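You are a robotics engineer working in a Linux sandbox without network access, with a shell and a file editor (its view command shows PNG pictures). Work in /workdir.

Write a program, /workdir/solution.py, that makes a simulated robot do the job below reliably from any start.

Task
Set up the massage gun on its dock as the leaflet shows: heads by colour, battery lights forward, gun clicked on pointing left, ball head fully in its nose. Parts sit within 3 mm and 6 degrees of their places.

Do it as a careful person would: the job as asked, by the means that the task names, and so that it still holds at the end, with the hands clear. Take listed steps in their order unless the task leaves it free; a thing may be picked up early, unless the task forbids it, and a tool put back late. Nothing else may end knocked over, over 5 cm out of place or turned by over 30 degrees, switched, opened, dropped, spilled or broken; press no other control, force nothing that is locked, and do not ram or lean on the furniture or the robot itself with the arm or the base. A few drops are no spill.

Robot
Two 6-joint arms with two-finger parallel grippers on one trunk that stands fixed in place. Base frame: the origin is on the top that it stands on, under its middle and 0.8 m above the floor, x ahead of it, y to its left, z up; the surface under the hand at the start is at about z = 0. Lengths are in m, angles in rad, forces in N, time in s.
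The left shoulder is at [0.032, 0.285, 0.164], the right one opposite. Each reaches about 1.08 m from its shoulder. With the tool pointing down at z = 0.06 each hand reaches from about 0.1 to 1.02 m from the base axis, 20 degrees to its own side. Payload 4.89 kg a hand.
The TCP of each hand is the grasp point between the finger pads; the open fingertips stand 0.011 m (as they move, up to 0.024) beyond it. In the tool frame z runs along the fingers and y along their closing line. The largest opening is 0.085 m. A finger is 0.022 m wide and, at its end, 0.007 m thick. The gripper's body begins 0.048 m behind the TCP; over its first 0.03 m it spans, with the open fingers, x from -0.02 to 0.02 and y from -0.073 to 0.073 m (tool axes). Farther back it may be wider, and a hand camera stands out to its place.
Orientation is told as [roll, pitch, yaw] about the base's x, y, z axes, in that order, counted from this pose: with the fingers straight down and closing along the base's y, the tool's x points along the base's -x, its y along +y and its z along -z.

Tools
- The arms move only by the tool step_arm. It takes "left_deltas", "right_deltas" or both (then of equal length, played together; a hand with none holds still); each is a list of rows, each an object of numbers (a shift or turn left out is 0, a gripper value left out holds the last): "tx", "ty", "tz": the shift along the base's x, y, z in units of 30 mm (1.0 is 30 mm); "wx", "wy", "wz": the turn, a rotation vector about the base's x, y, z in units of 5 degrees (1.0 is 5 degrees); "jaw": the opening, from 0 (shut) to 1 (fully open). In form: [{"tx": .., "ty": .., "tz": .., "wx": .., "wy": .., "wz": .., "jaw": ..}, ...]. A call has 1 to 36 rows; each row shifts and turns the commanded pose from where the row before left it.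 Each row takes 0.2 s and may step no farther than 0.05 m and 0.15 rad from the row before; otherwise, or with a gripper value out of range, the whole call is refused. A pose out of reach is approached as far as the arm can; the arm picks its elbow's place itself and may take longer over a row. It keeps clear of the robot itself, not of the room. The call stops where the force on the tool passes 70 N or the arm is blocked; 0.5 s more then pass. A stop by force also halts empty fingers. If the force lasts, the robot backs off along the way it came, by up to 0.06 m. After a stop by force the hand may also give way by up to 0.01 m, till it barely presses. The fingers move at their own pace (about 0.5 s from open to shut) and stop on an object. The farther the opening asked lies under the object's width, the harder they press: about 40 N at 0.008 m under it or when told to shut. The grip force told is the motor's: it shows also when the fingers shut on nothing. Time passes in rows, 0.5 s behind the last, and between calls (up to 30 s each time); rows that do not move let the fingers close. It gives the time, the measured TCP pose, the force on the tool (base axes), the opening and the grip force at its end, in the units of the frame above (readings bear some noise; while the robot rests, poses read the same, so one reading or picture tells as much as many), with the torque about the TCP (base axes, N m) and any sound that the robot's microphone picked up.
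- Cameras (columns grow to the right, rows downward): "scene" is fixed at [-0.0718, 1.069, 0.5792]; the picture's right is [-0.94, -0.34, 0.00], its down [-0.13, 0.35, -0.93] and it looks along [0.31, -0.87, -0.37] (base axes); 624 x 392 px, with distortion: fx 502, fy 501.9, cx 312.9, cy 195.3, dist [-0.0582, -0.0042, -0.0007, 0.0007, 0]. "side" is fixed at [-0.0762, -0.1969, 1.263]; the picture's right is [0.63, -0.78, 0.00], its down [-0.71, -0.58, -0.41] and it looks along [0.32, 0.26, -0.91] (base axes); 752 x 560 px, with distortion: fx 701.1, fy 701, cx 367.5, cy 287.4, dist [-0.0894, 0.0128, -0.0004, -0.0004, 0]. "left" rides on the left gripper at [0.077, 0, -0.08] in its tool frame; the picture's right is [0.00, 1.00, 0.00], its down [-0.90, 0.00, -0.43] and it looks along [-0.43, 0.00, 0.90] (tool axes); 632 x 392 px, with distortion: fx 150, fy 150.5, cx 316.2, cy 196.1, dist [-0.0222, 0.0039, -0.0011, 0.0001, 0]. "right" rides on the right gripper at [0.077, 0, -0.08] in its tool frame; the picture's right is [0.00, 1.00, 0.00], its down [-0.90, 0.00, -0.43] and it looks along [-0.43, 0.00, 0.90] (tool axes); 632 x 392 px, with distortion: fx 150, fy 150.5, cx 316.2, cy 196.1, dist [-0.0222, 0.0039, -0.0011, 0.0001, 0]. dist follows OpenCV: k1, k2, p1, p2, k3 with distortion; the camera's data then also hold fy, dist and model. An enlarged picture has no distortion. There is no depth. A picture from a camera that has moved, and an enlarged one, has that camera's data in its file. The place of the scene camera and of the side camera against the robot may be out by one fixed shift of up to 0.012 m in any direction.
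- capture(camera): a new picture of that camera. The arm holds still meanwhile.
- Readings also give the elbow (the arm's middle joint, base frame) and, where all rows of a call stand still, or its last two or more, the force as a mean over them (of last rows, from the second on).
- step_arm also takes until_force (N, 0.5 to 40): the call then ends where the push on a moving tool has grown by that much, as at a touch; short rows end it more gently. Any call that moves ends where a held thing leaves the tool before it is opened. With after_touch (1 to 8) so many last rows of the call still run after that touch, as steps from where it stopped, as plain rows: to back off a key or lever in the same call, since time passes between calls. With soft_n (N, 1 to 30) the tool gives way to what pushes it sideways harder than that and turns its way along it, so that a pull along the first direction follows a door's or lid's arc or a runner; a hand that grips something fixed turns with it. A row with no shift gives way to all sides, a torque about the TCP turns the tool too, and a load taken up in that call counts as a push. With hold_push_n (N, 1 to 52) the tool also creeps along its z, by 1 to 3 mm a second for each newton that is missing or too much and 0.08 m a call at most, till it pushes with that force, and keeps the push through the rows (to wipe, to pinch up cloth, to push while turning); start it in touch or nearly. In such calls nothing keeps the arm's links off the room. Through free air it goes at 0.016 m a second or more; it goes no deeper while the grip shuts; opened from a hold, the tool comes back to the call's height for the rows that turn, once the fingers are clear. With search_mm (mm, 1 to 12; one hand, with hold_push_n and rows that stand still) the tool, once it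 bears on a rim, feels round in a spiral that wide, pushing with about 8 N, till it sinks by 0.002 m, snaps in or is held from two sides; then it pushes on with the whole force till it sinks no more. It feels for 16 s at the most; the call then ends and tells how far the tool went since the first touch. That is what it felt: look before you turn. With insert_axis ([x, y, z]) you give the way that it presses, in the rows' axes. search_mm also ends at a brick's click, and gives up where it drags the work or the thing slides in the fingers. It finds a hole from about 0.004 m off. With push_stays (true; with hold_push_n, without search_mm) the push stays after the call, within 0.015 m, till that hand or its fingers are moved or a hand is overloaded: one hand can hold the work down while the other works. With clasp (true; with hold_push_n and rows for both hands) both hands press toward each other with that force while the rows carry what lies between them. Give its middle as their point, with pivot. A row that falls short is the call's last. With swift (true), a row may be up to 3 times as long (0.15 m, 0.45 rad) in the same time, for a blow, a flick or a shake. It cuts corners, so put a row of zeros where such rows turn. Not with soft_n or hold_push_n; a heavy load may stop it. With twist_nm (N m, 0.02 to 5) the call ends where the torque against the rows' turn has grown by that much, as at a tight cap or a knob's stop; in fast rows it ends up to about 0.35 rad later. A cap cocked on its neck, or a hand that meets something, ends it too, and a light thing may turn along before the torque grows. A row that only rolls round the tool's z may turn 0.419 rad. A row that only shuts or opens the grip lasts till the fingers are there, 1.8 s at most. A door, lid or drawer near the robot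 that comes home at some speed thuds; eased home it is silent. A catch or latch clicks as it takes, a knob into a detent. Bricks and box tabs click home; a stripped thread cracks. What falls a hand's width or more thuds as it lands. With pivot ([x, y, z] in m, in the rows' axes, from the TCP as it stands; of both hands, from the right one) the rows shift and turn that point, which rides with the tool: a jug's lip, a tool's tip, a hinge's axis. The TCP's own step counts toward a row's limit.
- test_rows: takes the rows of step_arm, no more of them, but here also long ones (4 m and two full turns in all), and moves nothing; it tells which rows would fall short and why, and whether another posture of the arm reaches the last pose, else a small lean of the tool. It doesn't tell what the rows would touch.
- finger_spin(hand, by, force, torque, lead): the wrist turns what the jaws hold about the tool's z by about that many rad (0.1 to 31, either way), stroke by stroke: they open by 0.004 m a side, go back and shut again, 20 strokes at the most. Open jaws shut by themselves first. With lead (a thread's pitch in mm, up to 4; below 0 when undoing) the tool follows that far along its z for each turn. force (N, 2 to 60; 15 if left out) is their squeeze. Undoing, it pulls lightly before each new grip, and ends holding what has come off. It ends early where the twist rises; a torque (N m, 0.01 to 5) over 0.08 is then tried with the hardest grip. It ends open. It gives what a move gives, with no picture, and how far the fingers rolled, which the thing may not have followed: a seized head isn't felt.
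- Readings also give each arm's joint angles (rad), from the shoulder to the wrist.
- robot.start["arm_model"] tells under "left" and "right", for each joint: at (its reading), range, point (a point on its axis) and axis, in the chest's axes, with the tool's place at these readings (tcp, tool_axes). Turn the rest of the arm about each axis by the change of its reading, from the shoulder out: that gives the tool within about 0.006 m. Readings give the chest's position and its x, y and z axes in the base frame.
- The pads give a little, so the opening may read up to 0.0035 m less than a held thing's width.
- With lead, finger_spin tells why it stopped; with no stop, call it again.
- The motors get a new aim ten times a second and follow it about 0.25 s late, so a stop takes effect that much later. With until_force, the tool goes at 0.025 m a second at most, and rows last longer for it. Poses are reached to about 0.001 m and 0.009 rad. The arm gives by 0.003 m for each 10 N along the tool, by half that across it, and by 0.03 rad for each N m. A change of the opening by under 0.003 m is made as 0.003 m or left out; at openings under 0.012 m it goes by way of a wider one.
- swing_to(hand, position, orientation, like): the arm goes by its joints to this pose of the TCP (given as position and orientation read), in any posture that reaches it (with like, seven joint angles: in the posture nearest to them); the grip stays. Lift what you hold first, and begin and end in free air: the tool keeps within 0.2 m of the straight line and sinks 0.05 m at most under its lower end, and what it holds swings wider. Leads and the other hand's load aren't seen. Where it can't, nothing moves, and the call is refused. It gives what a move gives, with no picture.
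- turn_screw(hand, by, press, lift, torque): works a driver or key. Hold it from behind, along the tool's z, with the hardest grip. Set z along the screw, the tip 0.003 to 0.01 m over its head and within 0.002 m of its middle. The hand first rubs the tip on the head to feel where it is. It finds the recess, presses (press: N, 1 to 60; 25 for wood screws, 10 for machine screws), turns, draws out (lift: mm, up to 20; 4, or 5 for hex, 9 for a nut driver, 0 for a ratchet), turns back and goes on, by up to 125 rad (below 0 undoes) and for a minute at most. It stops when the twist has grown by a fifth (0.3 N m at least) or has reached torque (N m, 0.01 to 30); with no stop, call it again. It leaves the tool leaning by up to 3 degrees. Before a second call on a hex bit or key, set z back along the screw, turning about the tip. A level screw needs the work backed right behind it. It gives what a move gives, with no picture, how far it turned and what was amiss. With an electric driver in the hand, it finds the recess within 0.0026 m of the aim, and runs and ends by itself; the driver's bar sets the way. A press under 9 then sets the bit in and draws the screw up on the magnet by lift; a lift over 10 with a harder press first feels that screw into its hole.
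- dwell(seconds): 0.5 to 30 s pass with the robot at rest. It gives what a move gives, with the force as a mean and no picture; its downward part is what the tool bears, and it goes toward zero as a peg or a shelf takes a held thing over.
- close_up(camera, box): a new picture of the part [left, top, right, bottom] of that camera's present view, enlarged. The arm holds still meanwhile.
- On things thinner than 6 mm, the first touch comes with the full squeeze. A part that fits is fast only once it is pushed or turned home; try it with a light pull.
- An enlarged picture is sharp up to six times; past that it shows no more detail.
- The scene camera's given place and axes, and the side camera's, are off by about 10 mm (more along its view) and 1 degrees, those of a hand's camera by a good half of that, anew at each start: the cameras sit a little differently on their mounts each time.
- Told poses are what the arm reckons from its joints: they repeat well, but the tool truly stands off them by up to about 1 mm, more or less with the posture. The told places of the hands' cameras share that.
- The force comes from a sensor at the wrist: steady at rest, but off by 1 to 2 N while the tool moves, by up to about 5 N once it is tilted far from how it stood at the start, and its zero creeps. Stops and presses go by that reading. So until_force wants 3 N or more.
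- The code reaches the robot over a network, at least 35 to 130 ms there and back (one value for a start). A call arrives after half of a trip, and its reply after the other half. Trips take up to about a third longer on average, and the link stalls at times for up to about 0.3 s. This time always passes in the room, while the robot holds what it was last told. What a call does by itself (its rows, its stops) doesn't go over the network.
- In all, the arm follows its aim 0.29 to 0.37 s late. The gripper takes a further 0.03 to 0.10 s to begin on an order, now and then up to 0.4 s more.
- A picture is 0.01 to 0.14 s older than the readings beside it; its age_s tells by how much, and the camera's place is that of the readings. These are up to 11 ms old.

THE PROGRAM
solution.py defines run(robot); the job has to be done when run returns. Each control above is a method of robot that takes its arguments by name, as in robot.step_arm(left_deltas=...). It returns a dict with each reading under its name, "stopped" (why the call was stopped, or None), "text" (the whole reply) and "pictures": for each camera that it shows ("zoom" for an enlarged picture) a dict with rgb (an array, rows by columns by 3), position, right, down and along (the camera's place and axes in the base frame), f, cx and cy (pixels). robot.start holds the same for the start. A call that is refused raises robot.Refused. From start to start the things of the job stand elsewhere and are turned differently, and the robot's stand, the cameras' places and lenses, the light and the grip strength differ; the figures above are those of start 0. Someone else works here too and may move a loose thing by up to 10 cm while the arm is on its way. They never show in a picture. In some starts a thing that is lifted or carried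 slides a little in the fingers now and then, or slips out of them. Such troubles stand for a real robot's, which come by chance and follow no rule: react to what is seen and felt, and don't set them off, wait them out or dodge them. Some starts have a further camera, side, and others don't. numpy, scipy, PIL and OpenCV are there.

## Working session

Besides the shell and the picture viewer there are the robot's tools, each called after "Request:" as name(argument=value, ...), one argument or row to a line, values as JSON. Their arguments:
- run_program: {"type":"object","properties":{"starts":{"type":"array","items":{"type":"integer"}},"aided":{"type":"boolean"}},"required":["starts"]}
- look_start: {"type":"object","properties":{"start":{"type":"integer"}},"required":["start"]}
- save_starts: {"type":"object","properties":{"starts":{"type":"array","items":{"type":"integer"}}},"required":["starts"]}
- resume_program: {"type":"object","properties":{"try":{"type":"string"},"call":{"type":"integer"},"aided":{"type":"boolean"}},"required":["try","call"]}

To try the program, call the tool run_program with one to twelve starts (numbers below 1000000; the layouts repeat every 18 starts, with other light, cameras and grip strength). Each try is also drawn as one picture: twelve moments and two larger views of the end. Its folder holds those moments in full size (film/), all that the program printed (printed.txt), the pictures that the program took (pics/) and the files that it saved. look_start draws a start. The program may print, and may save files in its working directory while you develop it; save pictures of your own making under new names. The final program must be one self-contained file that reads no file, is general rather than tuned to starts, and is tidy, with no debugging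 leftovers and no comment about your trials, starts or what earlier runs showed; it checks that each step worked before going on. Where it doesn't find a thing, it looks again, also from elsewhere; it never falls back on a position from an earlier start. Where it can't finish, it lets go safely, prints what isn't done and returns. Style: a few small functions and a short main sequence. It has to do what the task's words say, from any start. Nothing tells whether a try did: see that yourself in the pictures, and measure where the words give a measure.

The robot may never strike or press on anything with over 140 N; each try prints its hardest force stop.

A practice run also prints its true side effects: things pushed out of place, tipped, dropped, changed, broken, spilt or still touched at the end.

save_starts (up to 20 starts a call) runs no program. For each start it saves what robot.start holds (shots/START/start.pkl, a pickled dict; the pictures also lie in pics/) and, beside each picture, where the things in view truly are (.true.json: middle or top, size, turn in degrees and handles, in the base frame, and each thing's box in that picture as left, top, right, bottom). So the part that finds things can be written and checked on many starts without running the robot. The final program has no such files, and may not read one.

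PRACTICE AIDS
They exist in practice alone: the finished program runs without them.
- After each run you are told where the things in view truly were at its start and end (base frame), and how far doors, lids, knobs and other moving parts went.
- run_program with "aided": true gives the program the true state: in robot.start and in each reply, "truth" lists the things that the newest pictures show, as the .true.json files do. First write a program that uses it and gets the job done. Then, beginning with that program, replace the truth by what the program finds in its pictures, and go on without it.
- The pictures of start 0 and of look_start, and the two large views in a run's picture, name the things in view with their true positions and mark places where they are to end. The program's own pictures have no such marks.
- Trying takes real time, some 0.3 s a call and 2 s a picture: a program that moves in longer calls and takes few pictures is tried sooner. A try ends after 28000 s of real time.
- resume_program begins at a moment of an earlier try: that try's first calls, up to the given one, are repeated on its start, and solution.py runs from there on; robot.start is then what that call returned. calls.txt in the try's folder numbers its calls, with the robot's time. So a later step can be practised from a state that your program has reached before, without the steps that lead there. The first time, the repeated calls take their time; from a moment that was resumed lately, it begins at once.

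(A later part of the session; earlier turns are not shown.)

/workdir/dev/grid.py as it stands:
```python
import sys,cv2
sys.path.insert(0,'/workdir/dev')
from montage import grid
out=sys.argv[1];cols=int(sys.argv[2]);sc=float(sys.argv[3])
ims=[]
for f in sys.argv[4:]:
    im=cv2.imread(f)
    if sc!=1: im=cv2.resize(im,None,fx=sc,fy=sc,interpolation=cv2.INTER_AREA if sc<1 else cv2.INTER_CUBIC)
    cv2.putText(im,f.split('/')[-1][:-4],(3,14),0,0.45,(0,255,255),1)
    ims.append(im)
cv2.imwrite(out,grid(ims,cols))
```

Request:
run_program(
  starts=[447,437,441,444,438,434,435,432,433,436,439,440],
)

```text
start 447: the program ran to its end; ended at 571 s after 260 calls; force stops 0; side effects: none; picture: runs/028_start447/film.png
truly, at the start (base frame, m): flat massage head middle [0.395, -0.078, 0.037], turned -90.0 degrees; bullet massage head middle [0.431, 0.085, 0.043], turned -75.0 degrees; fork massage head middle [0.395, -0.188, 0.047], turned -90.0 degrees; wedge massage head middle [0.453, 0.039, 0.033], turned -12.0 degrees; cushion massage head middle [0.438, -0.132, 0.037], turned -8.0 degrees; spiked massage head middle [0.395, -0.023, 0.041], turned -90.0 degrees; battery pack middle [0.402, 0.211, 0.059], turned -18.0 degrees; ball massage head middle [0.25, 0.181, 0.029], turned -94.0 degrees; massage gun middle [0.278, -0.282, 0.053], turned 0.0 degrees; foam roller middle [0.58, -0.46, 0.165], turned 0.0 degrees; mat spray trigger middle [0.41, -0.419, 0.18], turned to -0.0 degrees (shut 0.0, open 20.0); massage gun leaflet middle [0.568, -0.05, 0.133], turned -90.0 degrees; mat spray middle [0.44, -0.415, 0.112], turned 8.0 degrees; massage ball middle [0.532, -0.608, 0.038], turned 0.0 degrees; sponge middle [0.325, -0.425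, 0.016]; massage gun work board middle [0.32, -0.05, 0.016], turned -90.0 degrees
truly, at the end (base frame, m): flat massage head middle [0.294, -0.038, 0.049], turned -88.0 degrees; bullet massage head middle [0.294, -0.095, 0.059], turned -69.0 degrees; fork massage head middle [0.294, -0.152, 0.059], turned -90.0 degrees; wedge massage head middle [0.236, -0.038, 0.058], turned -92.0 degrees; cushion massage head middle [0.236, -0.094, 0.053], turned 35.0 degrees; spiked massage head middle [0.236, -0.152, 0.053], turned -90.0 degrees; battery pack middle [0.265, 0.038, 0.065], turned -90.0 degrees; ball massage head middle [0.266, 0.129, 0.159], turned 138.0 degrees; massage gun middle [0.266, 0.05, 0.141], turned -90.0 degrees; mat spray trigger middle [0.41, -0.419, 0.18], turned to -0.0 degrees (shut 0.0, open 20.0); foam roller middle [0.58, -0.46, 0.165], turned 0.0 degrees; massage ball middle [0.532, -0.608, 0.038], turned 0.0 degrees; massage ball middle [0.532, -0.672, 0.038], turned 0.0 degrees; mat spray middle [0.44, -0.415, 0.112], turned 8.0 degrees; massage ball middle [0.587, -0.64, 0.038], turned 0.0 degrees; ball bowl middle [0.55, -0.64, 0.028], turned 0.0 degrees
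truly, parts that move: mat spray trigger turns from 0 (shut) to 20 (open) degrees: -0 at the start, -0 to -0 on the way, -0 at the end; add key slides from 0 (shut) to 2 (open) mm: -0 at the start, -0 to -0 on the way, -0 at the end; start key slides from 0 (shut) to 2 (open) mm: -0 at the start, -0 to -0 on the way, -0 at the end; clear key slides from 0 (shut) to 2 (open) mm: -0 at the start, -0 to -0 on the way, -0 at the end
The massage gun is set up.

start 437: the simulator could not run this start; take another

start 441: the program ran to its end; ended at 916 s after 410 calls; force stops 0; side effects: none; picture: runs/028_start441/film.png
truly, at the start (base frame, m): flat massage head middle [0.395, -0.078, 0.037], turned -90.0 degrees; bullet massage head middle [0.352, 0.121, 0.043], turned -159.0 degrees; fork massage head middle [0.366, -0.19, 0.046], turned -90.0 degrees; wedge massage head middle [0.362, 0.065, 0.042], turned -5.0 degrees; cushion massage head middle [0.424, -0.145, 0.041], turned 8.0 degrees; spiked massage head middle [0.395, -0.023, 0.041], turned -90.0 degrees; battery pack middle [0.343, 0.275, 0.053], turned -100.0 degrees; ball massage head middle [0.25, 0.181, 0.029], turned -90.0 degrees; massage gun middle [0.352, -0.307, 0.032], turned -128.0 degrees; foam roller middle [0.58, -0.46, 0.165], turned 0.0 degrees; mat spray trigger middle [0.41, -0.419, 0.18], turned to -0.0 degrees (shut 0.0, open 20.0); mat spray middle [0.44, -0.415, 0.112], turned 8.0 degrees; massage gun leaflet middle [0.568, -0.05, 0.133], turned -90.0 degrees; massage ball middle [0.532, -0.608, 0.038], turned 0.0 degrees; massage ball middle [0.587, -0.64, 0.038], turned 0.0 degrees; ball bowl middle [0.55, -0.64, 0.028], turned 0.0 degrees
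truly, at the end (base frame, m): flat massage head middle [0.294, -0.038, 0.049], turned -98.0 degrees; bullet massage head middle [0.294, -0.095, 0.059], turned -83.0 degrees; fork massage head middle [0.293, -0.152, 0.059], turned -90.0 degrees; wedge massage head middle [0.236, -0.038, 0.058], turned 90.0 degrees; cushion massage head middle [0.235, -0.095, 0.053], turned -50.0 degrees; spiked massage head middle [0.236, -0.152, 0.053], turned -89.0 degrees; battery pack middle [0.265, 0.037, 0.065], turned -90.0 degrees; ball massage head middle [0.266, 0.128, 0.16], turned 99.0 degrees; massage gun middle [0.265, 0.049, 0.141], turned -90.0 degrees; mat spray trigger middle [0.41, -0.419, 0.18], turned to -0.0 degrees (shut 0.0, open 20.0); foam roller middle [0.58, -0.46, 0.165], turned 0.0 degrees; massage ball middle [0.532, -0.608, 0.038], turned 0.0 degrees; massage ball middle [0.532, -0.672, 0.038], turned 0.0 degrees; mat spray middle [0.44, -0.415, 0.112], turned 8.0 degrees; massage ball middle [0.587, -0.64, 0.038], turned 0.0 degrees; ball bowl middle [0.55, -0.64, 0.028], turned 0.0 degrees
truly, parts that move: mat spray trigger turns from 0 (shut) to 20 (open) degrees: -0 at the start, -0 to -0 on the way, -0 at the end; add key slides from 0 (shut) to 2 (open) mm: -0 at the start, -0 to -0 on the way, -0 at the end; start key slides from 0 (shut) to 2 (open) mm: -0 at the start, -0 to -0 on the way, -0 at the end; clear key slides from 0 (shut) to 2 (open) mm: -0 at the start, -0 to -0 on the way, -0 at the end
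battery: the battery would not go in
gun: the gun is not where it was
The massage gun is set up.

start 444: the program ran to its end; ended at 587 s after 284 calls; force stops 0; side effects: none; picture: runs/028_start444/film.png
truly, at the start (base frame, m): flat massage head middle [0.395, -0.178, 0.037], turned -90.0 degrees; bullet massage head middle [0.395, -0.012, 0.047], turned -90.0 degrees; fork massage head middle [0.361, -0.296, 0.043], turned -109.0 degrees; wedge massage head middle [0.395, -0.068, 0.046], turned -90.0 degrees; cushion massage head middle [0.395, -0.233, 0.041], turned -90.0 degrees; spiked massage head middle [0.395, -0.123, 0.041], turned -90.0 degrees; battery pack middle [0.452, 0.105, 0.059], turned 99.0 degrees; ball massage head middle [0.25, 0.081, 0.029], turned -90.0 degrees; massage gun middle [0.257, -0.369, 0.032], turned -177.0 degrees; mat spray trigger middle [0.41, -0.519, 0.18], turned to -0.0 degrees (shut 0.0, open 20.0); foam roller middle [0.58, -0.56, 0.165], turned 0.0 degrees; mat spray middle [0.44, -0.515, 0.112], turned 8.0 degrees; massage gun leaflet middle [0.568, -0.15, 0.133], turned -90.0 degrees; massage ball middle [0.532, -0.708, 0.038], turned 0.0 degrees; massage gun work board middle [0.32, -0.15, 0.016], turned -90.0 degrees; sponge middle [0.325, -0.525, 0.016]
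truly, at the end (base frame, m): flat massage head middle [0.294, -0.138, 0.049], turned -118.0 degrees; bullet massage head middle [0.294, -0.196, 0.059], turned -90.0 degrees; fork massage head middle [0.294, -0.252, 0.059], turned -90.0 degrees; wedge massage head middle [0.236, -0.138, 0.058], turned -90.0 degrees; cushion massage head middle [0.236, -0.195, 0.053], turned -53.0 degrees; spiked massage head middle [0.236, -0.252, 0.053], turned -161.0 degrees; battery pack middle [0.265, -0.062, 0.065], turned -90.0 degrees; ball massage head middle [0.265, 0.028, 0.16], turned 107.0 degrees; massage gun middle [0.265, -0.05, 0.141], turned -90.0 degrees; mat spray trigger middle [0.41, -0.519, 0.18], turned to -0.0 degrees (shut 0.0, open 20.0); foam roller middle [0.58, -0.56, 0.165], turned 0.0 degrees; mat spray middle [0.44, -0.515, 0.112], turned 8.0 degrees; massage ball middle [0.532, -0.708, 0.038], turned 0.0 degrees; stretch strap middle [0.381, -0.699, 0.019], its own corners [[0.218, -0.665, 0.002], [0.411, -0.72, 0.001], [0.411, -0.72, 0.041], [0.218, -0.625, 0.002]], 21% lying open; massage ball middle [0.532, -0.772, 0.038], turned 0.0 degrees; massage ball middle [0.587, -0.74, 0.038], turned 0.0 degrees
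truly, parts that move: mat spray trigger turns from 0 (shut) to 20 (open) degrees: -0 at the start, -0 to -0 on the way, -0 at the end; add key slides from 0 (shut) to 2 (open) mm: -0 at the start, -0 to -0 on the way, -0 at the end; start key slides from 0 (shut) to 2 (open) mm: -0 at the start, -0 to -0 on the way, -0 at the end; clear key slides from 0 (shut) to 2 (open) mm: -0 at the start, -0 to -0 on the way, -0 at the end
The massage gun is set up.

start 438: the program ran to its end; ended at 537 s after 268 calls; force stops 0; side effects: none; picture: runs/028_start438/film.png
truly, at the start (base frame, m): flat massage head middle [0.395, -0.178, 0.037], turned -90.0 degrees; bullet massage head middle [0.35, 0.056, 0.021], turned 45.0 degrees; fork massage head middle [0.328, -0.317, 0.043], turned 154.0 degrees; wedge massage head middle [0.442, -0.019, 0.042], turned 6.0 degrees; cushion massage head middle [0.361, -0.253, 0.037], turned -160.0 degrees; spiked massage head middle [0.395, -0.123, 0.041], turned -90.0 degrees; battery pack middle [0.452, 0.116, 0.059], turned -33.0 degrees; ball massage head middle [0.25, 0.081, 0.029], turned -90.0 degrees; massage gun middle [0.278, -0.382, 0.053], turned 0.0 degrees; mat spray trigger middle [0.41, -0.519, 0.18], turned to -0.0 degrees (shut 0.0, open 20.0); mat spray middle [0.44, -0.515, 0.112], turned 8.0 degrees; massage gun leaflet middle [0.568, -0.15, 0.133], turned -90.0 degrees; foam roller middle [0.58, -0.56, 0.165], turned 0.0 degrees; start key middle [0.231, -0.545, 0.059], slid to -0.0 (shut 0.0, open 0.002); add key middle [0.231, -0.505, 0.059], slid to -0.0 (shut 0.0, open 0.002); clear key middle [0.231, -0.585, 0.059], slid to -0.0 (shut 0.0, open 0.002)
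truly, at the end (base frame, m): flat massage head middle [0.294, -0.138, 0.049], turned -116.0 degrees; bullet massage head middle [0.294, -0.195, 0.059], turned 69.0 degrees; fork massage head middle [0.294, -0.252, 0.059], turned 90.0 degrees; wedge massage head middle [0.236, -0.138, 0.058], turned -90.0 degrees; cushion massage head middle [0.236, -0.196, 0.053], turned -126.0 degrees; spiked massage head middle [0.236, -0.252, 0.053], turned -90.0 degrees; battery pack middle [0.265, -0.062, 0.065], turned -90.0 degrees; ball massage head middle [0.265, 0.029, 0.16], turned 99.0 degrees; massage gun middle [0.265, -0.05, 0.141], turned -90.0 degrees; mat spray trigger middle [0.41, -0.519, 0.18], turned to -0.0 degrees (shut 0.0, open 20.0); foam roller middle [0.58, -0.56, 0.165], turned 0.0 degrees; mat spray middle [0.44, -0.515, 0.112], turned 8.0 degrees; massage ball middle [0.532, -0.708, 0.038], turned 0.0 degrees; stretch strap middle [0.381, -0.699, 0.019], its own corners [[0.218, -0.665, 0.002], [0.411, -0.72, 0.001], [0.411, -0.72, 0.041], [0.218, -0.625, 0.002]], 21% lying open; massage ball middle [0.532, -0.772, 0.038], turned 0.0 degrees; massage ball middle [0.587, -0.74, 0.038], turned 0.0 degrees
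truly, parts that move: mat spray trigger turns from 0 (shut) to 20 (open) degrees: -0 at the start, -0 to -0 on the way, -0 at the end; start key slides from 0 (shut) to 2 (open) mm: -0 at the start, -0 to -0 on the way, -0 at the end; add key slides from 0 (shut) to 2 (open) mm: -0 at the start, -0 to -0 on the way, -0 at the end; clear key slides from 0 (shut) to 2 (open) mm: -0 at the start, -0 to -0 on the way, -0 at the end
The massage gun is set up.

start 434: the program ran to its end; ended at 614 s after 280 calls; force stops 0; side effects: none; picture: runs/028_start434/film.png
truly, at the start (base frame, m): flat massage head middle [0.433, -0.072, 0.033], turned -92.0 degrees; bullet massage head middle [0.431, 0.113, 0.043], turned 87.0 degrees; fork massage head middle [0.395, -0.188, 0.047], turned -90.0 degrees; wedge massage head middle [0.395, 0.032, 0.046], turned -90.0 degrees; cushion massage head middle [0.395, -0.133, 0.041], turned -90.0 degrees; spiked massage head middle [0.395, -0.023, 0.041], turned -90.0 degrees; battery pack middle [0.313, 0.245, 0.059], turned -107.0 degrees; ball massage head middle [0.25, 0.181, 0.029], turned -90.0 degrees; massage gun middle [0.319, -0.31, 0.032], turned 13.0 degrees; mat spray trigger middle [0.41, -0.419, 0.18], turned to -0.0 degrees (shut 0.0, open 20.0); mat spray middle [0.44, -0.415, 0.112], turned 8.0 degrees; foam roller middle [0.58, -0.46, 0.165], turned 0.0 degrees; massage gun leaflet middle [0.568, -0.05, 0.133], turned -90.0 degrees; sponge middle [0.325, -0.425, 0.016]; add key middle [0.231, -0.405, 0.059], slid to -0.0 (shut 0.0, open 0.002); start key middle [0.231, -0.445, 0.059], slid to -0.0 (shut 0.0, open 0.002)
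truly, at the end (base frame, m): flat massage head middle [0.294, -0.038, 0.049], turned -66.0 degrees; bullet massage head middle [0.294, -0.094, 0.059], turned 112.0 degrees; fork massage head middle [0.294, -0.152, 0.059], turned -90.0 degrees; wedge massage head middle [0.236, -0.038, 0.058], turned -90.0 degrees; cushion massage head middle [0.236, -0.095, 0.053], turned -61.0 degrees; spiked massage head middle [0.237, -0.152, 0.053], turned -90.0 degrees; battery pack middle [0.265, 0.038, 0.065], turned -90.0 degrees; ball massage head middle [0.265, 0.128, 0.159], turned 125.0 degrees; massage gun middle [0.265, 0.05, 0.141], turned -90.0 degrees; mat spray trigger middle [0.41, -0.419, 0.18], turned to -0.0 degrees (shut 0.0, open 20.0); foam roller middle [0.58, -0.46, 0.165], turned 0.0 degrees; massage ball middle [0.532, -0.608, 0.038], turned 0.0 degrees; massage ball middle [0.532, -0.672, 0.038], turned 0.0 degrees; mat spray middle [0.44, -0.415, 0.112], turned 8.0 degrees; massage ball middle [0.587, -0.64, 0.038], turned 0.0 degrees; ball bowl middle [0.55, -0.64, 0.028], turned 0.0 degrees
truly, parts that move: mat spray trigger turns from 0 (shut) to 20 (open) degrees: -0 at the start, -0 to -0 on the way, -0 at the end; add key slides from 0 (shut) to 2 (open) mm: -0 at the start, -0 to -0 on the way, -0 at the end; start key slides from 0 (shut) to 2 (open) mm: -0 at the start, -0 to -0 on the way, -0 at the end; clear key slides from 0 (shut) to 2 (open) mm: -0 at the start, -0 to -0 on the way, -0 at the end
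The massage gun is set up.

start 435: the program ran to its end; ended at 11 s after 8 calls; force stops 0; side effects: none; picture: runs/028_start435/film.png
truly, at the start (base frame, m): flat massage head middle [0.395, -0.128, 0.037], turned -90.0 degrees; bullet massage head middle [0.323, 0.067, 0.043], turned 108.0 degrees; fork massage head middle [0.395, -0.238, 0.047], turned -90.0 degrees; wedge massage head middle [0.437, 0.011, 0.042], turned 87.0 degrees; cushion massage head middle [0.395, -0.183, 0.041], turned -90.0 degrees; spiked massage head middle [0.44, -0.078, 0.037], turned -96.0 degrees; battery pack middle [0.395, 0.149, 0.059], turned -166.0 degrees; ball massage head middle [0.25, 0.131, 0.029], turned -90.0 degrees; massage gun middle [0.278, -0.332, 0.053], turned 0.0 degrees; mat spray trigger middle [0.41, -0.469, 0.18], turned to -0.0 degrees (shut 0.0, open 20.0); mat spray middle [0.44, -0.465, 0.112], turned 8.0 degrees; foam roller middle [0.58, -0.51, 0.165], turned 0.0 degrees; sponge middle [0.325, -0.475, 0.016]; add key middle [0.231, -0.455, 0.059], slid to -0.0 (shut 0.0, open 0.002); start key middle [0.231, -0.495, 0.059], slid to -0.0 (shut 0.0, open 0.002); clear key middle [0.231, -0.535, 0.059], slid to -0.0 (shut 0.0, open 0.002)
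truly, at the end (base frame, m): flat massage head middle [0.395, -0.128, 0.037], turned -90.0 degrees; bullet massage head middle [0.323, 0.067, 0.043], turned 108.0 degrees; fork massage head middle [0.395, -0.238, 0.047], turned -90.0 degrees; wedge massage head middle [0.437, 0.011, 0.042], turned 87.0 degrees; cushion massage head middle [0.395, -0.183, 0.041], turned -90.0 degrees; spiked massage head middle [0.44, -0.078, 0.037], turned -96.0 degrees; battery pack middle [0.395, 0.149, 0.059], turned -166.0 degrees; ball massage head middle [0.25, 0.131, 0.029], turned -90.0 degrees; massage gun middle [0.278, -0.332, 0.053], turned 0.0 degrees; mat spray trigger middle [0.41, -0.469, 0.18], turned to -0.0 degrees (shut 0.0, open 20.0); foam roller middle [0.58, -0.51, 0.165], turned 0.0 degrees; massage gun leaflet middle [0.568, -0.1, 0.133], turned -90.0 degrees; mat spray middle [0.44, -0.465, 0.112], turned 8.0 degrees; charging dock middle [0.265, -0.1, 0.026], turned -90.0 degrees; massage gun work board middle [0.32, -0.1, 0.016], turned -90.0 degrees; massage ball middle [0.532, -0.658, 0.038], turned 0.0 degrees
truly, parts that move: mat spray trigger turns from 0 (shut) to 20 (open) degrees: -0 at the start, -0 to -0 on the way, -0 at the end; add key slides from 0 (shut) to 2 (open) mm: -0 at the start, -0 to -0 on the way, -0 at the end; start key slides from 0 (shut) to 2 (open) mm: -0 at the start, -0 to -0 on the way, -0 at the end; clear key slides from 0 (shut) to 2 (open) mm: -0 at the start, -0 to -0 on the way, -0 at the end
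Stopped: the dock is nowhere to be seen
Not done: fork head, bullet head, flat head, spiked head, cushion head, wedge head, battery, gun, ball head

start 432: the program ran to its end; ended at 570 s after 256 calls; force stops 0; side effects: none; picture: runs/028_start432/film.png
truly, at the start (base frame, m): flat massage head middle [0.395, 0.022, 0.037], turned -90.0 degrees; bullet massage head middle [0.395, 0.188, 0.047], turned -90.0 degrees; fork massage head middle [0.395, -0.088, 0.047], turned -90.0 degrees; wedge massage head middle [0.395, 0.132, 0.046], turned -90.0 degrees; cushion massage head middle [0.395, -0.033, 0.041], turned -90.0 degrees; spiked massage head middle [0.395, 0.077, 0.041], turned -90.0 degrees; battery pack middle [0.34, 0.255, 0.059], turned 38.0 degrees; ball massage head middle [0.25, 0.281, 0.029], turned -90.0 degrees; massage gun middle [0.278, -0.182, 0.053], turned 0.0 degrees; mat spray trigger middle [0.41, -0.319, 0.18], turned to -0.0 degrees (shut 0.0, open 20.0); foam roller middle [0.58, -0.36, 0.165], turned 0.0 degrees; mat spray middle [0.44, -0.315, 0.112], turned 8.0 degrees; massage gun leaflet middle [0.568, 0.05, 0.133], turned -90.0 degrees; yoga block middle [0.572, 0.488, 0.038], turned 84.0 degrees; sponge middle [0.325, -0.325, 0.016]; massage gun work board middle [0.32, 0.05, 0.016], turned -90.0 degrees
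truly, at the end (base frame, m): flat massage head middle [0.294, 0.062, 0.049], turned -103.0 degrees; bullet massage head middle [0.294, 0.005, 0.059], turned -123.0 degrees; fork massage head middle [0.294, -0.052, 0.059], turned -90.0 degrees; wedge massage head middle [0.236, 0.062, 0.058], turned -90.0 degrees; cushion massage head middle [0.236, 0.005, 0.053], turned -86.0 degrees; spiked massage head middle [0.236, -0.052, 0.053], turned -89.0 degrees; battery pack middle [0.265, 0.138, 0.065], turned -90.0 degrees; ball massage head middle [0.265, 0.228, 0.159], turned 125.0 degrees; massage gun middle [0.265, 0.15, 0.141], turned -90.0 degrees; foam roller middle [0.58, -0.36, 0.165], turned 0.0 degrees; massage ball middle [0.532, -0.572, 0.038], turned 0.0 degrees; mat spray trigger middle [0.41, -0.319, 0.18], turned to -0.0 degrees (shut 0.0, open 20.0); massage ball middle [0.532, -0.508, 0.038], turned 0.0 degrees; massage ball middle [0.587, -0.54, 0.038], turned 0.0 degrees; ball bowl middle [0.55, -0.54, 0.028], turned 0.0 degrees; yoga block middle [0.572, 0.488, 0.038], turned 84.0 degrees
truly, parts that move: mat spray trigger turns from 0 (shut) to 20 (open) degrees: -0 at the start, -0 to -0 on the way, -0 at the end; add key slides from 0 (shut) to 2 (open) mm: -0 at the start, -0 to -0 on the way, -0 at the end; start key slides from 0 (shut) to 2 (open) mm: -0 at the start, -0 to -0 on the way, -0 at the end; clear key slides from 0 (shut) to 2 (open) mm: -0 at the start, -0 to -0 on the way, -0 at the end
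The massage gun is set up.

start 433: the program ran to its end; ended at 570 s after 256 calls; force stops 0; side effects: none; picture: runs/028_start433/film.png
truly, at the start (base frame, m): flat massage head middle [0.395, 0.022, 0.037], turned -90.0 degrees; bullet massage head middle [0.432, 0.209, 0.043], turned -46.0 degrees; fork massage head middle [0.427, -0.118, 0.043], turned 75.0 degrees; wedge massage head middle [0.43, 0.134, 0.042], turned 117.0 degrees; cushion massage head middle [0.395, -0.033, 0.041], turned -90.0 degrees; spiked massage head middle [0.395, 0.077, 0.041], turned -90.0 degrees; battery pack middle [0.362, 0.258, 0.059], turned 59.0 degrees; ball massage head middle [0.25, 0.281, 0.029], turned -90.0 degrees; massage gun middle [0.278, -0.182, 0.053], turned 0.0 degrees; mat spray trigger middle [0.41, -0.319, 0.18], turned to -0.0 degrees (shut 0.0, open 20.0); foam roller middle [0.58, -0.36, 0.165], turned 0.0 degrees; mat spray middle [0.44, -0.315, 0.112], turned 8.0 degrees; massage gun leaflet middle [0.568, 0.05, 0.133], turned -90.0 degrees; sponge middle [0.325, -0.325, 0.016]; add key middle [0.231, -0.305, 0.059], slid to -0.0 (shut 0.0, open 0.002); massage ball middle [0.532, -0.508, 0.038], turned 0.0 degrees
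truly, at the end (base frame, m): flat massage head middle [0.294, 0.062, 0.049], turned -94.0 degrees; bullet massage head middle [0.294, 0.005, 0.059], turned -11.0 degrees; fork massage head middle [0.294, -0.052, 0.059], turned 90.0 degrees; wedge massage head middle [0.236, 0.062, 0.058], turned 90.0 degrees; cushion massage head middle [0.236, 0.005, 0.053], turned -73.0 degrees; spiked massage head middle [0.236, -0.052, 0.053], turned -90.0 degrees; battery pack middle [0.265, 0.138, 0.065], turned -90.0 degrees; ball massage head middle [0.265, 0.229, 0.16], turned 111.0 degrees; massage gun middle [0.266, 0.15, 0.141], turned -90.0 degrees; massage ball middle [0.532, -0.572, 0.038], turned 0.0 degrees; foam roller middle [0.58, -0.36, 0.165], turned 0.0 degrees; mat spray trigger middle [0.41, -0.319, 0.18], turned to -0.0 degrees (shut 0.0, open 20.0); massage ball middle [0.532, -0.508, 0.038], turned 0.0 degrees; massage ball middle [0.587, -0.54, 0.038], turned 0.0 degrees; ball bowl middle [0.55, -0.54, 0.028], turned 0.0 degrees; yoga block middle [0.572, 0.488, 0.038], turned 84.0 degrees
truly, parts that move: mat spray trigger turns from 0 (shut) to 20 (open) degrees: -0 at the start, -0 to -0 on the way, -0 at the end; add key slides from 0 (shut) to 2 (open) mm: -0 at the start, -0 to -0 on the way, -0 at the end; start key slides from 0 (shut) to 2 (open) mm: -0 at the start, -0 to -0 on the way, -0 at the end; clear key slides from 0 (shut) to 2 (open) mm: -0 at the start, -0 to -0 on the way, -0 at the end
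The massage gun is set up.

start 436: the program ran to its end; ended at 599 s after 269 calls; force stops 0; side effects: none; picture: runs/028_start436/film.png
truly, at the start (base frame, m): flat massage head middle [0.395, -0.028, 0.037], turned -90.0 degrees; bullet massage head middle [0.395, 0.138, 0.047], turned -90.0 degrees; fork massage head middle [0.395, -0.138, 0.047], turned -90.0 degrees; wedge massage head middle [0.395, 0.082, 0.046], turned -90.0 degrees; cushion massage head middle [0.395, -0.083, 0.041], turned -90.0 degrees; spiked massage head middle [0.395, 0.027, 0.041], turned -90.0 degrees; battery pack middle [0.448, 0.267, 0.059], turned -1.0 degrees; ball massage head middle [0.25, 0.231, 0.029], turned -90.0 degrees; massage gun middle [0.278, -0.232, 0.053], turned 0.0 degrees; mat spray trigger middle [0.41, -0.369, 0.18], turned to -0.0 degrees (shut 0.0, open 20.0); foam roller middle [0.58, -0.41, 0.165], turned 0.0 degrees; mat spray middle [0.44, -0.365, 0.112], turned 8.0 degrees; massage gun leaflet middle [0.568, 0.0, 0.133], turned -90.0 degrees; sponge middle [0.325, -0.375, 0.016]; yoga block middle [0.572, 0.438, 0.038], turned 84.0 degrees; add key middle [0.231, -0.355, 0.059], slid to -0.0 (shut 0.0, open 0.002)
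truly, at the end (base frame, m): flat massage head middle [0.295, 0.012, 0.049], turned -97.0 degrees; bullet massage head middle [0.294, -0.045, 0.059], turned -88.0 degrees; fork massage head middle [0.295, -0.102, 0.059], turned -90.0 degrees; wedge massage head middle [0.236, 0.012, 0.058], turned -90.0 degrees; cushion massage head middle [0.236, -0.045, 0.053], turned -69.0 degrees; spiked massage head middle [0.237, -0.102, 0.053], turned -90.0 degrees; battery pack middle [0.265, 0.088, 0.065], turned -90.0 degrees; ball massage head middle [0.265, 0.179, 0.159], turned 152.0 degrees; massage gun middle [0.265, 0.1, 0.141], turned -90.0 degrees; foam roller middle [0.58, -0.41, 0.165], turned 0.0 degrees; mat spray trigger middle [0.41, -0.369, 0.18], turned to -0.0 degrees (shut 0.0, open 20.0); massage ball middle [0.532, -0.622, 0.038], turned 0.0 degrees; massage ball middle [0.532, -0.558, 0.038], turned 0.0 degrees; massage ball middle [0.587, -0.59, 0.038], turned 0.0 degrees; ball bowl middle [0.55, -0.59, 0.028], turned 0.0 degrees; stretch strap middle [0.381, -0.549, 0.019], its own corners [[0.218, -0.515, 0.002], [0.411, -0.57, 0.001], [0.411, -0.57, 0.041], [0.218, -0.475, 0.002]], 21% lying open
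truly, parts that move: mat spray trigger turns from 0 (shut) to 20 (open) degrees: -0 at the start, -0 to -0 on the way, -0 at the end; add key slides from 0 (shut) to 2 (open) mm: -0 at the start, -0 to -0 on the way, -0 at the end; start key slides from 0 (shut) to 2 (open) mm: -0 at the start, -0 to -0 on the way, -0 at the end; clear key slides from 0 (shut) to 2 (open) mm: -0 at the start, -0 to -0 on the way, -0 at the end
The massage gun is set up.

start 439: the program ran to its end; ended at 552 s after 261 calls; force stops 0; side effects: none; picture: runs/028_start439/film.png
truly, at the start (base frame, m): flat massage head middle [0.395, -0.078, 0.037], turned -90.0 degrees; bullet massage head middle [0.395, 0.088, 0.047], turned -90.0 degrees; fork massage head middle [0.395, -0.188, 0.047], turned -90.0 degrees; wedge massage head middle [0.395, 0.032, 0.046], turned -90.0 degrees; cushion massage head middle [0.395, -0.133, 0.041], turned -90.0 degrees; spiked massage head middle [0.395, -0.023, 0.041], turned -90.0 degrees; battery pack middle [0.303, 0.233, 0.059], turned -4.0 degrees; ball massage head middle [0.25, 0.181, 0.029], turned -90.0 degrees; massage gun middle [0.278, -0.282, 0.053], turned 0.0 degrees; mat spray trigger middle [0.41, -0.419, 0.18], turned to -0.0 degrees (shut 0.0, open 20.0); foam roller middle [0.58, -0.46, 0.165], turned 0.0 degrees; mat spray middle [0.44, -0.415, 0.112], turned 8.0 degrees; massage gun leaflet middle [0.568, -0.05, 0.133], turned -90.0 degrees; yoga block middle [0.572, 0.388, 0.038], turned 84.0 degrees; sponge middle [0.325, -0.425, 0.016]; massage ball middle [0.532, -0.608, 0.038], turned 0.0 degrees
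truly, at the end (base frame, m): flat massage head middle [0.294, -0.038, 0.049], turned -92.0 degrees; bullet massage head middle [0.294, -0.095, 0.059], turned -93.0 degrees; fork massage head middle [0.294, -0.152, 0.059], turned -90.0 degrees; wedge massage head middle [0.236, -0.038, 0.058], turned -90.0 degrees; cushion massage head middle [0.236, -0.095, 0.053], turned -62.0 degrees; spiked massage head middle [0.236, -0.152, 0.053], turned -90.0 degrees; battery pack middle [0.266, 0.038, 0.065], turned -90.0 degrees; ball massage head middle [0.265, 0.129, 0.16], turned 86.0 degrees; massage gun middle [0.266, 0.05, 0.141], turned -90.0 degrees; mat spray trigger middle [0.41, -0.419, 0.18], turned to -0.0 degrees (shut 0.0, open 20.0); foam roller middle [0.58, -0.46, 0.165], turned 0.0 degrees; massage ball middle [0.532, -0.608, 0.038], turned 0.0 degrees; massage ball middle [0.532, -0.672, 0.038], turned 0.0 degrees; mat spray middle [0.44, -0.415, 0.112], turned 8.0 degrees; massage ball middle [0.587, -0.64, 0.038], turned 0.0 degrees; ball bowl middle [0.55, -0.64, 0.028], turned 0.0 degrees
truly, parts that move: mat spray trigger turns from 0 (shut) to 20 (open) degrees: -0 at the start, -0 to -0 on the way, -0 at the end; add key slides from 0 (shut) to 2 (open) mm: -0 at the start, -0 to -0 on the way, -0 at the end; start key slides from 0 (shut) to 2 (open) mm: -0 at the start, -0 to -0 on the way, -0 at the end; clear key slides from 0 (shut) to 2 (open) mm: -0 at the start, -0 to -0 on the way, -0 at the end
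The massage gun is set up.

start 440: the program ran to its end; ended at 594 s after 264 calls; force stops 0; side effects: none; picture: runs/028_start440/film.png
truly, at the start (base frame, m): flat massage head middle [0.395, -0.078, 0.037], turned -90.0 degrees; bullet massage head middle [0.362, 0.098, 0.043], turned -4.0 degrees; fork massage head middle [0.395, -0.188, 0.047], turned -90.0 degrees; wedge massage head middle [0.395, 0.032, 0.046], turned -90.0 degrees; cushion massage head middle [0.395, -0.133, 0.041], turned -90.0 degrees; spiked massage head middle [0.395, -0.023, 0.041], turned -90.0 degrees; battery pack middle [0.308, 0.221, 0.059], turned 57.0 degrees; ball massage head middle [0.25, 0.181, 0.029], turned -90.0 degrees; massage gun middle [0.337, -0.304, 0.032], turned 133.0 degrees; mat spray trigger middle [0.41, -0.419, 0.18], turned to -0.0 degrees (shut 0.0, open 20.0); foam roller middle [0.58, -0.46, 0.165], turned 0.0 degrees; mat spray middle [0.44, -0.415, 0.112], turned 8.0 degrees; massage gun leaflet middle [0.568, -0.05, 0.133], turned -90.0 degrees; massage ball middle [0.532, -0.608, 0.038], turned 0.0 degrees; yoga block middle [0.572, 0.388, 0.038], turned 84.0 degrees; massage ball middle [0.587, -0.64, 0.038], turned 0.0 degrees
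truly, at the end (base frame, m): flat massage head middle [0.294, -0.038, 0.049], turned -101.0 degrees; bullet massage head middle [0.294, -0.095, 0.059], turned -12.0 degrees; fork massage head middle [0.295, -0.151, 0.059], turned -90.0 degrees; wedge massage head middle [0.237, -0.038, 0.058], turned -90.0 degrees; cushion massage head middle [0.236, -0.095, 0.053], turned -61.0 degrees; spiked massage head middle [0.236, -0.152, 0.053], turned -90.0 degrees; battery pack middle [0.265, 0.038, 0.065], turned -90.0 degrees; ball massage head middle [0.265, 0.128, 0.16], turned 98.0 degrees; massage gun middle [0.265, 0.05, 0.141], turned -90.0 degrees; mat spray trigger middle [0.41, -0.419, 0.18], turned to -0.0 degrees (shut 0.0, open 20.0); foam roller middle [0.58, -0.46, 0.165], turned 0.0 degrees; massage ball middle [0.532, -0.608, 0.038], turned 0.0 degrees; massage ball middle [0.532, -0.672, 0.038], turned 0.0 degrees; mat spray middle [0.44, -0.415, 0.112], turned 8.0 degrees; massage ball middle [0.587, -0.64, 0.038], turned 0.0 degrees; ball bowl middle [0.55, -0.64, 0.028], turned 0.0 degrees
truly, parts that move: mat spray trigger turns from 0 (shut) to 20 (open) degrees: -0 at the start, -0 to -0 on the way, -0 at the end; add key slides from 0 (shut) to 2 (open) mm: -0 at the start, -0 to -0 on the way, -0 at the end; start key slides from 0 (shut) to 2 (open) mm: -0 at the start, -0 to -0 on the way, -0 at the end; clear key slides from 0 (shut) to 2 (open) mm: -0 at the start, -0 to -0 on the way, -0 at the end
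The massage gun is set up.
```

```bash
cd /workdir; ls runs/028_start435/pics; cat runs/028_start435/calls.txt | cut -c1-150; python3 dev/grid.py /tmp/g.png 2 0.8 runs/028_start435/pics/*zoom.png; cat src/d_find.py src/c_see.py
```

```text
000_left.json
000_left.png
000_right.json
000_right.png
000_scene.json
000_scene.png
000_side.json
000_side.png
004_zoom.json
004_zoom.png
007_zoom.json
007_zoom.png
010_zoom.json
010_zoom.png
1 2.9 s step_arm
2 3.9 s step_arm
3 5.0 s step_arm
4 5.0 s close_up
5 7.7 s step_arm
6 7.8 s close_up
7 11.4 s step_arm
8 11.4 s close_up
# ---------------------------------------------------------------- finding

DICE = np.random.default_rng(0)
RESTING = np.concatenate(spin('z', np.arange(0, 360, 12))[:, None] @ [pose(), *SIDEWAYS @ spin('z', [0, 90, 180, 270])])
ANYHOW = pose(axes=Rotation.random(400, random_state=0).as_matrix())
STANDING = play(3, (0.03, 0.03, 6))


def resemblance(thing, places, views, reach_mm):
    """For each pose, roughly how many mm of the thing's outline part its colours from their surroundings."""
    total = np.zeros(len(places))
    for view, solid in itertools.product(views, thing.solids):
        scale = view.pixels_per_mm(thing.centre(places).mean(0))
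        _, pixels, normals, spacing = outline(solid.rough, places, view, 14, 16)
        depth = np.minimum(reach_mm * scale, spacing[:, None, None])
        inside, outside = view.colours(pixels - normals * depth), view.colours(pixels + normals * reach_mm * scale)
        edges = border(solid.colour, inside, outside) * ramp(length(np.sqrt(inside) - np.sqrt(outside)), 0.02, 0.1)
        total += np.sum(edges * view.shows(pixels), 1) * spacing / scale
    return total


def breed(thing, places, views, spread, frame=None, reaches=(6, 4.5, 3, 2, 1.5), kept=16):
    """Improves guesses by chance changes, keeping the best of each round, and gives the very best."""
    for reach in reaches:
        places = places[np.argsort(-resemblance(thing, places, views, reach))[:kept]]
        parents = np.repeat(places, 12, 0)
        frames = pose(thing.centre(parents)) if frame is None else frame
        steps = DICE.normal(size=(len(parents), 6)) * spread * reach / reaches[0]
        places = np.concatenate([places, about(frames, steps) @ parents])
    return places[resemblance(thing, places, views, reaches[-1]).argmax()]


def blobs(solid, views, points):
    """For each point, how much the views show there a patch of the solid's colour and thickness."""
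    votes, voters = np.zeros((2, len(points)))
    for view in views:
        rgb, pixels, scale = view.raw * view.camera.gains, view.project(points), view.pixels_per_mm(view.target)
        paint = likeness(rgb, solid.colour)
        if solid.colour == 'black':
            paint *= ramp(rgb.max(-1), 0.45, 0.12)
        blur = 0.3 * min(solid.high - solid.low) / MM * scale
        paint = cv2.GaussianBlur(paint, (0, 0), blur) - cv2.GaussianBlur(paint, (0, 0), 3 * blur)
        paint = np.sqrt(cv2.dilate(paint, np.ones((int(4 * scale) | 1,) * 2)).clip(0))
        shown = view.shows(pixels)
        votes[shown] += paint[tuple(pixels[shown].round().astype(int).T[::-1])]
        voters += shown
    return votes / (voters + 0.7) * (voters > 1)


def peaks(votes, points, count=12):
    """The middles of the clusters of points with the most votes."""
    order = np.argsort(-votes)[:40000]
    for _ in range(count):
        if len(order) and votes[order[0]] > 0.4 * votes.max() > 0:
            near = length(points[order] - points[order[0]]) < 0.035
            yield np.average(points[order[near]], 0, ramp(votes[order[near]] / votes[order[0]], 0.7, 1))
            order = order[~near]


def lit(place, views):
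    """From 0 to 1, how clearly the battery's lights show where this pose puts them; a half if no view faces that side."""
    lamps = carry(place, LIGHTS)
    facing = [view for view in views if angle(-place[:3, 1], view.pose[:3, 3] - lamps[0]) < 78 and view.sees(lamps).all()]
    return max((likeness(view.colours(view.project(lamps[None])), 'green').mean() for view in facing), default=0.5)


def polish(thing, guess, views, others):
    """The best fit from a guess and from those of its turns that look much the same; plumb, if that fits as well."""
    fit = Fit(thing, guess, views, others, play(10, 20))
    turns = {ROUND: [], 5: [24, 48], 2: [90], 1: [90, 180, 270] if thing is BATTERY else []}[thing.fold]
    twins = [Fit(thing, fit.place @ spin('z', turn), views, others, play(10, 20)) for turn in turns]
    fit = max([fit] + twins, key=lambda fit: fit.merit + (lit(fit.place, views) if thing is BATTERY else 0))
    if angle(fit.place[:3, 2], UP) > 8:
        if thing.fold == ROUND:
            fit.place = fit.place @ spin('z', np.degrees(np.arctan2(fit.place[2, 1], fit.place[2, 0])))
        return fit
    plumb = pose(thing.centre(fit.place)) @ spin('z', heading(fit.place)) @ pose(-thing.middle)
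    return max(Fit(thing, plumb, views, others, STANDING), fit, key=lambda other: other.merit - 0.07 * (other is fit))


def guesses(thing, point):
    """Sets of poses with the thing's first solid near the point, and how each may vary: resting on the board, or anyhow."""
    places = pose(point) @ np.concatenate([RESTING, ANYHOW]) @ pose(-thing.solids[0].middle)
    heights = carry(places, thing.corners)[..., 2].min(1) - BOARD_TOP
    resting = (abs(heights) < 0.025) & (np.arange(len(places)) < len(RESTING))
    return [(shifted(places, -heights[:, None] * UP)[resting], play((4, 4, 1), (0, 0, 8))),
            (places[heights > -0.02], play(3, 10))]


def find(thing, views, points, others, hints):
    """The fit of a part that lies anyhow at one of the hinted or other points, or None."""
    fits = []
    for point in itertools.chain(hints, peaks(blobs(thing.solids[0], views, points), points)):
        near = sorted((view for view in views if view.sees(point[None])[0]), key=lambda view: length(view.target - point))
        fits += [polish(thing, breed(thing, places, near[:6], spread), near[:9], others)
                 for places, spread in guesses(thing, point) if len(places) and len(near) > 1]
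        if any(fit.merit > 0.58 for fit in fits):
            break
    return max(fits, key=lambda fit: fit.merit, default=None)


def find_level(thing, views, height, xs, ys, yaws):
    """The fit of the dock or the board, which lie level at a known height."""
    grid = np.array(list(itertools.product(xs, ys, [height], [0], [0], np.radians(yaws))))
    guess = breed(thing, nudge(grid), views, play((6, 6, 0), (0, 0, 3)), reaches=(8, 6, 4, 3))
    return Fit(thing, guess, views, [], play((10, 10, 5), (0.5, 0.5, 5)))


def calibrate(camera, views, dock):
    """Learns a camera's errors and colour cast from its views of the dock. Gives the dock's pose, or None."""
    def adopt(state):
        camera.error, camera.bend = state[:6], state[6:12]
        return dock @ nudge(state[12:])

    def misfits(state):
        place = adopt(state)
        return np.concatenate([match.misfit(place) for match in matches])

    around = np.arange(-0.024, 0.025, 0.008)
    fits = {view: find_level(DOCK, [view], dock[2, 3], dock[0, 3] + around, dock[1, 3] + around, [heading(dock)])
            for view in views}
    places = {view: fit.place for view, fit in fits.items() if fit.share > 0.7 and fit.matched > 700}
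    if len(places) < 4:
        return None
    blank = MM * np.array([(x, y, 0) for x in (-45, 0, 45) for y in (-74, -17, 45, 122)])
    white = [view.colours(view.project(carry(place[None], blank)))[0, view.sees(carry(place, blank))]
             for view, place in places.items()]
    camera.gains *= 0.8 / np.median(np.vstack(white), 0)
    state, spread = np.zeros(18), np.r_[play(10, 1), play(0.01, (0.2, 0.2, 0.001)), play((30, 30, 0.05), (0.01, 0.01, 10))]
    for reach, softness in ((2, 20), (2, 2), (1, 0.8), (1, 0.5)):
        matches = [Match(DOCK.solids, place, view, [], reach) for view, place in places.items()]
        state = settle(misfits, weights(matches), state, spread, softness)
        found = adopt(state)
        places = dict.fromkeys(places, found)
    if sum(match.matched(found) > 0.65 * match.span.sum() for match in matches) >= 4:
        return found
    adopt(np.zeros(18))
    return None

# ---------------------------------------------------------------- seeing

PAINTS = {'red': (358, 12, 0.45), 'orange': (23, 10, 0.6), 'yellow': (47, 10, 0.5), 'green': (130, 35, 0.3),
          'blue': (212, 18, 0.38), 'purple': (268, 25, 0.27), 'pink': (335, 13, 0.35), 'wood': (32, 16, 0.22)}


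def likeness(rgb, colour):
    """From 0 to 1, how well pixels match a colour."""
    hsv = cv2.cvtColor(rgb.reshape(-1, 1, 3), cv2.COLOR_RGB2HSV).reshape(rgb.shape)
    hue, saturation, value = np.moveaxis(hsv, -1, 0)
    if colour == 'black':
        return ramp(value, 0.45, 0.3) * ramp(saturation * value, 0.1, 0.05)
    if colour not in PAINTS:
        return ramp(saturation, 0.6, 0.4) * ramp(value, 0.12, 0.25)
    centre, spread, least = PAINTS[colour]
    off = np.abs((hue - centre + 180) % 360 - 180)
    return ramp(off, spread + 3, spread - 3) * ramp(saturation, least - 0.08, least + 0.08) * ramp(value, 0.08, 0.16)


def border(colour, inside, outside):
    """From 0 to 1, how well pairs of pixels could lie on either side of the outline of something of that colour."""
    like = likeness(inside, 'red' if colour == 'spike' else colour)
    if colour == 'black':
        return np.maximum(like, 0.2) * ramp(outside.max(-1) / (inside.max(-1) + 1e-3), 1.0, 1.25)
    if colour == 'grey':
        return likeness(outside, 'wood') * (1 - likeness(inside, 'wood'))
    return like * (1 - likeness(outside, colour)) if colour in PAINTS else like


class Camera:
    """What has been learnt of a hand camera: its mounting error, the bend of the wrist that bears it, its colour cast."""

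    def __init__(self):
        self.error, self.bend = np.zeros((2, 6))
        self.gains = np.ones(3, np.float32)


class View:
    """An enlarged picture of a target, with the spheres of the fingers that stand in it."""

    def __init__(self, picture, camera, wrist, target, fingers):
        axes = Rotation.from_matrix(np.c_[picture['right'], picture['down'], picture['along']]).as_matrix()
        self.told, self.camera, self.wrist = pose(picture['position'], axes), camera, wrist
        self.target, self.fingers = target, fingers
        self.focal, self.centre = picture['f'], np.array([picture['cx'], picture['cy']])
        self.raw = cv2.GaussianBlur(picture['rgb'].astype(np.float32) / 255, (0, 0), 0.7)
        self.size = np.array(self.raw.shape[1::-1])

    @property
    def pose(self):
        return about(self.wrist, self.camera.bend) @ self.told @ nudge(self.camera.error)

    def project(self, points):
        place = self.pose
        local = (points - place[:3, 3]) @ place[:3, :3]
        return local[..., :2] * (self.focal / np.maximum(local[..., 2:], 1e-3)) + self.centre

    def pixels_per_mm(self, point):
        return self.focal * MM / max((inverse(self.pose) @ np.r_[point, 1])[2], 0.03)

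    def shows(self, pixels, margin=1):
        return np.all((pixels >= margin) & (pixels <= self.size - 1 - margin), -1)

    def sees(self, points):
        """Whether points lie in the picture and not behind the fingers."""
        eye = self.pose[:3, 3]
        rays, centres = unit(points - eye), self.fingers[:, :3] - eye
        along = np.clip(rays @ centres.T, 0, length(points - eye)[..., None])
        misses = np.sum(centres ** 2, -1) - 2 * along * (rays @ centres.T) + along ** 2
        return self.shows(self.project(points), 4) & np.all(misses > (self.fingers[:, 3] + MM) ** 2, -1)

    def colours(self, pixels):
        pixels = pixels.astype(np.float32)
        return cv2.remap(self.raw, pixels, None, cv2.INTER_LINEAR, borderMode=cv2.BORDER_REPLICATE) * self.camera.gains


def outline(corners, poses, view, count, sides):
    """Evenly spread points of a solid's outline at each pose: own coordinates, pixels, normals, spacing."""
    turn = np.linspace(0, 2 * np.pi, sides, endpoint=False)
    pixels = view.project(carry(poses, corners)).astype(np.float32)
    first = (np.float32([np.cos(turn), np.sin(turn)]).T @ pixels.swapaxes(1, 2)).argmax(-1)
    second, row = np.roll(first, -1, 1), np.arange(len(poses))[:, None]
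    sides = pixels[row, second] - pixels[row, first]
    ends = np.cumsum(length(sides), 1)
    along = (np.arange(count) + 0.5) / count * ends[:, -1:]
    side = (along[..., None] > ends[:, None, :-1]).sum(-1)
    share = ((ends[row, side] - along) / np.maximum(length(sides[row, side]), 1e-6))[..., None]
    points = corners[first[row, side]] * share + corners[second[row, side]] * (1 - share)
    return points, view.project(carry(poses, points)), unit(sides[row, side])[..., ::-1] * [1, -1], ends[:, -1] / count


def edges_near(view, colour, pixels, normals, reach):
    """Along each normal, the offset in pixels of the likeliest edge of the colour, and its strength."""
    offsets = np.arange(-reach - 3, reach + 4)
    rgb = view.colours(pixels[:, None] + normals[:, None] * offsets[:, None])
    level = np.sqrt(rgb + 0.01)
    slope = length(level[:, 4:-2] - level[:, 2:-4])
    gate = border(colour, rgb[:, :-6], rgb[:, 6:])
    peaks = slope >= ndimage.maximum_filter1d(slope, 3, axis=1)
    peaks[:, [0, -1]] = False
    strength = peaks * gate * slope ** 2 / (slope ** 2 + 0.035 ** 2)
    best = np.clip((strength * np.exp(-0.7 * (offsets[3:-3] / reach) ** 2)).argmax(1), 1, 2 * reach - 1)
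    row = np.arange(len(best))
    before, at, after = (slope[row, best + k] for k in (-1, 0, 1))
    return best - reach + np.clip(0.5 * (after - before) / (2 * at - before - after + 1e-9), -1, 1), strength[row, best]


class Match:
    """The visible outline of a thing in one view, paired with the edges found near it."""

    def __init__(self, solids, place, view, others, reach_mm):
        self.view, eye, rows = view, view.pose[:3, 3], []
        self.scale = view.pixels_per_mm(place[:3, 3])
        reach = int(reach_mm * self.scale) + 3
        covers = [(solid, place) for solid in solids] + list(others)
        for solid in solids:
            count = int(np.clip(1600 * length(solid.high - solid.low), 16, 160))
            points, pixels, normals, spacing = (a[0] for a in outline(solid.corners, place[None], view, count, 72))
            seen = view.sees(carry(place, points)) & ~hidden(eye, carry(place, points), [c for c in covers if c[0] is not solid])
            for twin in (s for s in solids if s is not solid and s.colour == solid.colour):
                seen &= ~twin.hides(*carry(inverse(place), eye[None]), beyond(eye, place, points))
            if seen.any():
                offset, strength = edges_near(view, solid.colour, pixels[seen], normals[seen], reach)
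                goal = np.sum(pixels[seen] * normals[seen], -1) + offset
                rows.append(np.c_[points[seen], normals[seen], goal, strength, np.full(len(goal), spacing / self.scale)])
        rows = np.vstack(rows + [np.zeros((0, 8))])
        self.points, self.normals, (self.goal, self.strength, self.span) = rows[:, :3], rows[:, 3:5], rows[:, 5:].T

    def misfit(self, place):
        """How far in mm each outline point lies from its edge."""
        return (np.sum(self.view.project(carry(place, self.points)) * self.normals, -1) - self.goal) / self.scale

    def matched(self, place):
        """How many mm of the outline lie on an edge."""
        return np.sum(self.span * ramp(self.strength, 0.1, 0.4) * (abs(self.misfit(place)) < 0.6 + 0.6 / self.scale))


def beyond(eye, place, points):
    """The points, in own coordinates, moved farther along their lines of sight."""
    return 2 * points - carry(inverse(place), eye[None])


def hidden(eye, points, covers):
    out = np.zeros(len(points), bool)
    for solid, place in covers:
        local = carry(inverse(place), np.vstack([eye, points]))
        rays = unit(local[1:] - local[0])
        near = length(np.cross(rays, solid.middle - local[0])) < length(solid.high - solid.middle)
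        if near.any():
            out[near] |= solid.hides(local[0], local[1:][near])
    return out


def settle(residuals, weights, start, spread, softness):
    """Robust least squares on residuals in mm, with a prior of the given spread around zero."""
    state = np.array(start, float)
    for _ in range(3):
        now = residuals(state)
        slopes = np.array([residuals(state + step) - now for step in 1e-5 * np.eye(len(state))]).T / 1e-5
        trust = slopes.T * weights / (1 + (now / softness) ** 2) ** 2
        state -= np.linalg.solve(trust @ slopes + np.diag(spread ** -2.0), trust @ now + state / spread ** 2)
    return state


def weights(matches):
    return np.concatenate([match.strength * match.span * min(match.scale, 2.5) for match in matches]) / 4


class Fit:
    """A thing's pose, moved from a guess till its outline lies on edges; spread tells how freely, in the frame's axes."""

    def __init__(self, thing, guess, views, others, spread, frame=None, reaches=(4, 2, 1)):
        if not views:
            raise Trouble(f'no camera could be brought to see the {thing.name}')
        frame = pose(thing.centre(guess)) if frame is None else frame
        state = np.zeros(6)
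        for reach in reaches:
            matches = [Match(thing.solids, about(frame, state) @ guess, view, others, reach) for view in views]
            state = settle(lambda s: np.concatenate([m.misfit(about(frame, s) @ guess) for m in matches]),
                           weights(matches), state, spread, 0.3 + 0.6 * reach)
        self.place = about(frame, state) @ guess
        self.visible = sum(match.span.sum() for match in matches)
        self.matched = sum(match.matched(self.place) for match in matches)
        self.share, self.merit = self.matched / (self.visible + 1e-9), self.matched / (self.visible + 100)


def play(shift, turn):
    """A spread of so many mm and degrees."""
    return np.r_[np.ones(3) * shift * MM, np.ones(3) * np.radians(turn)]
```

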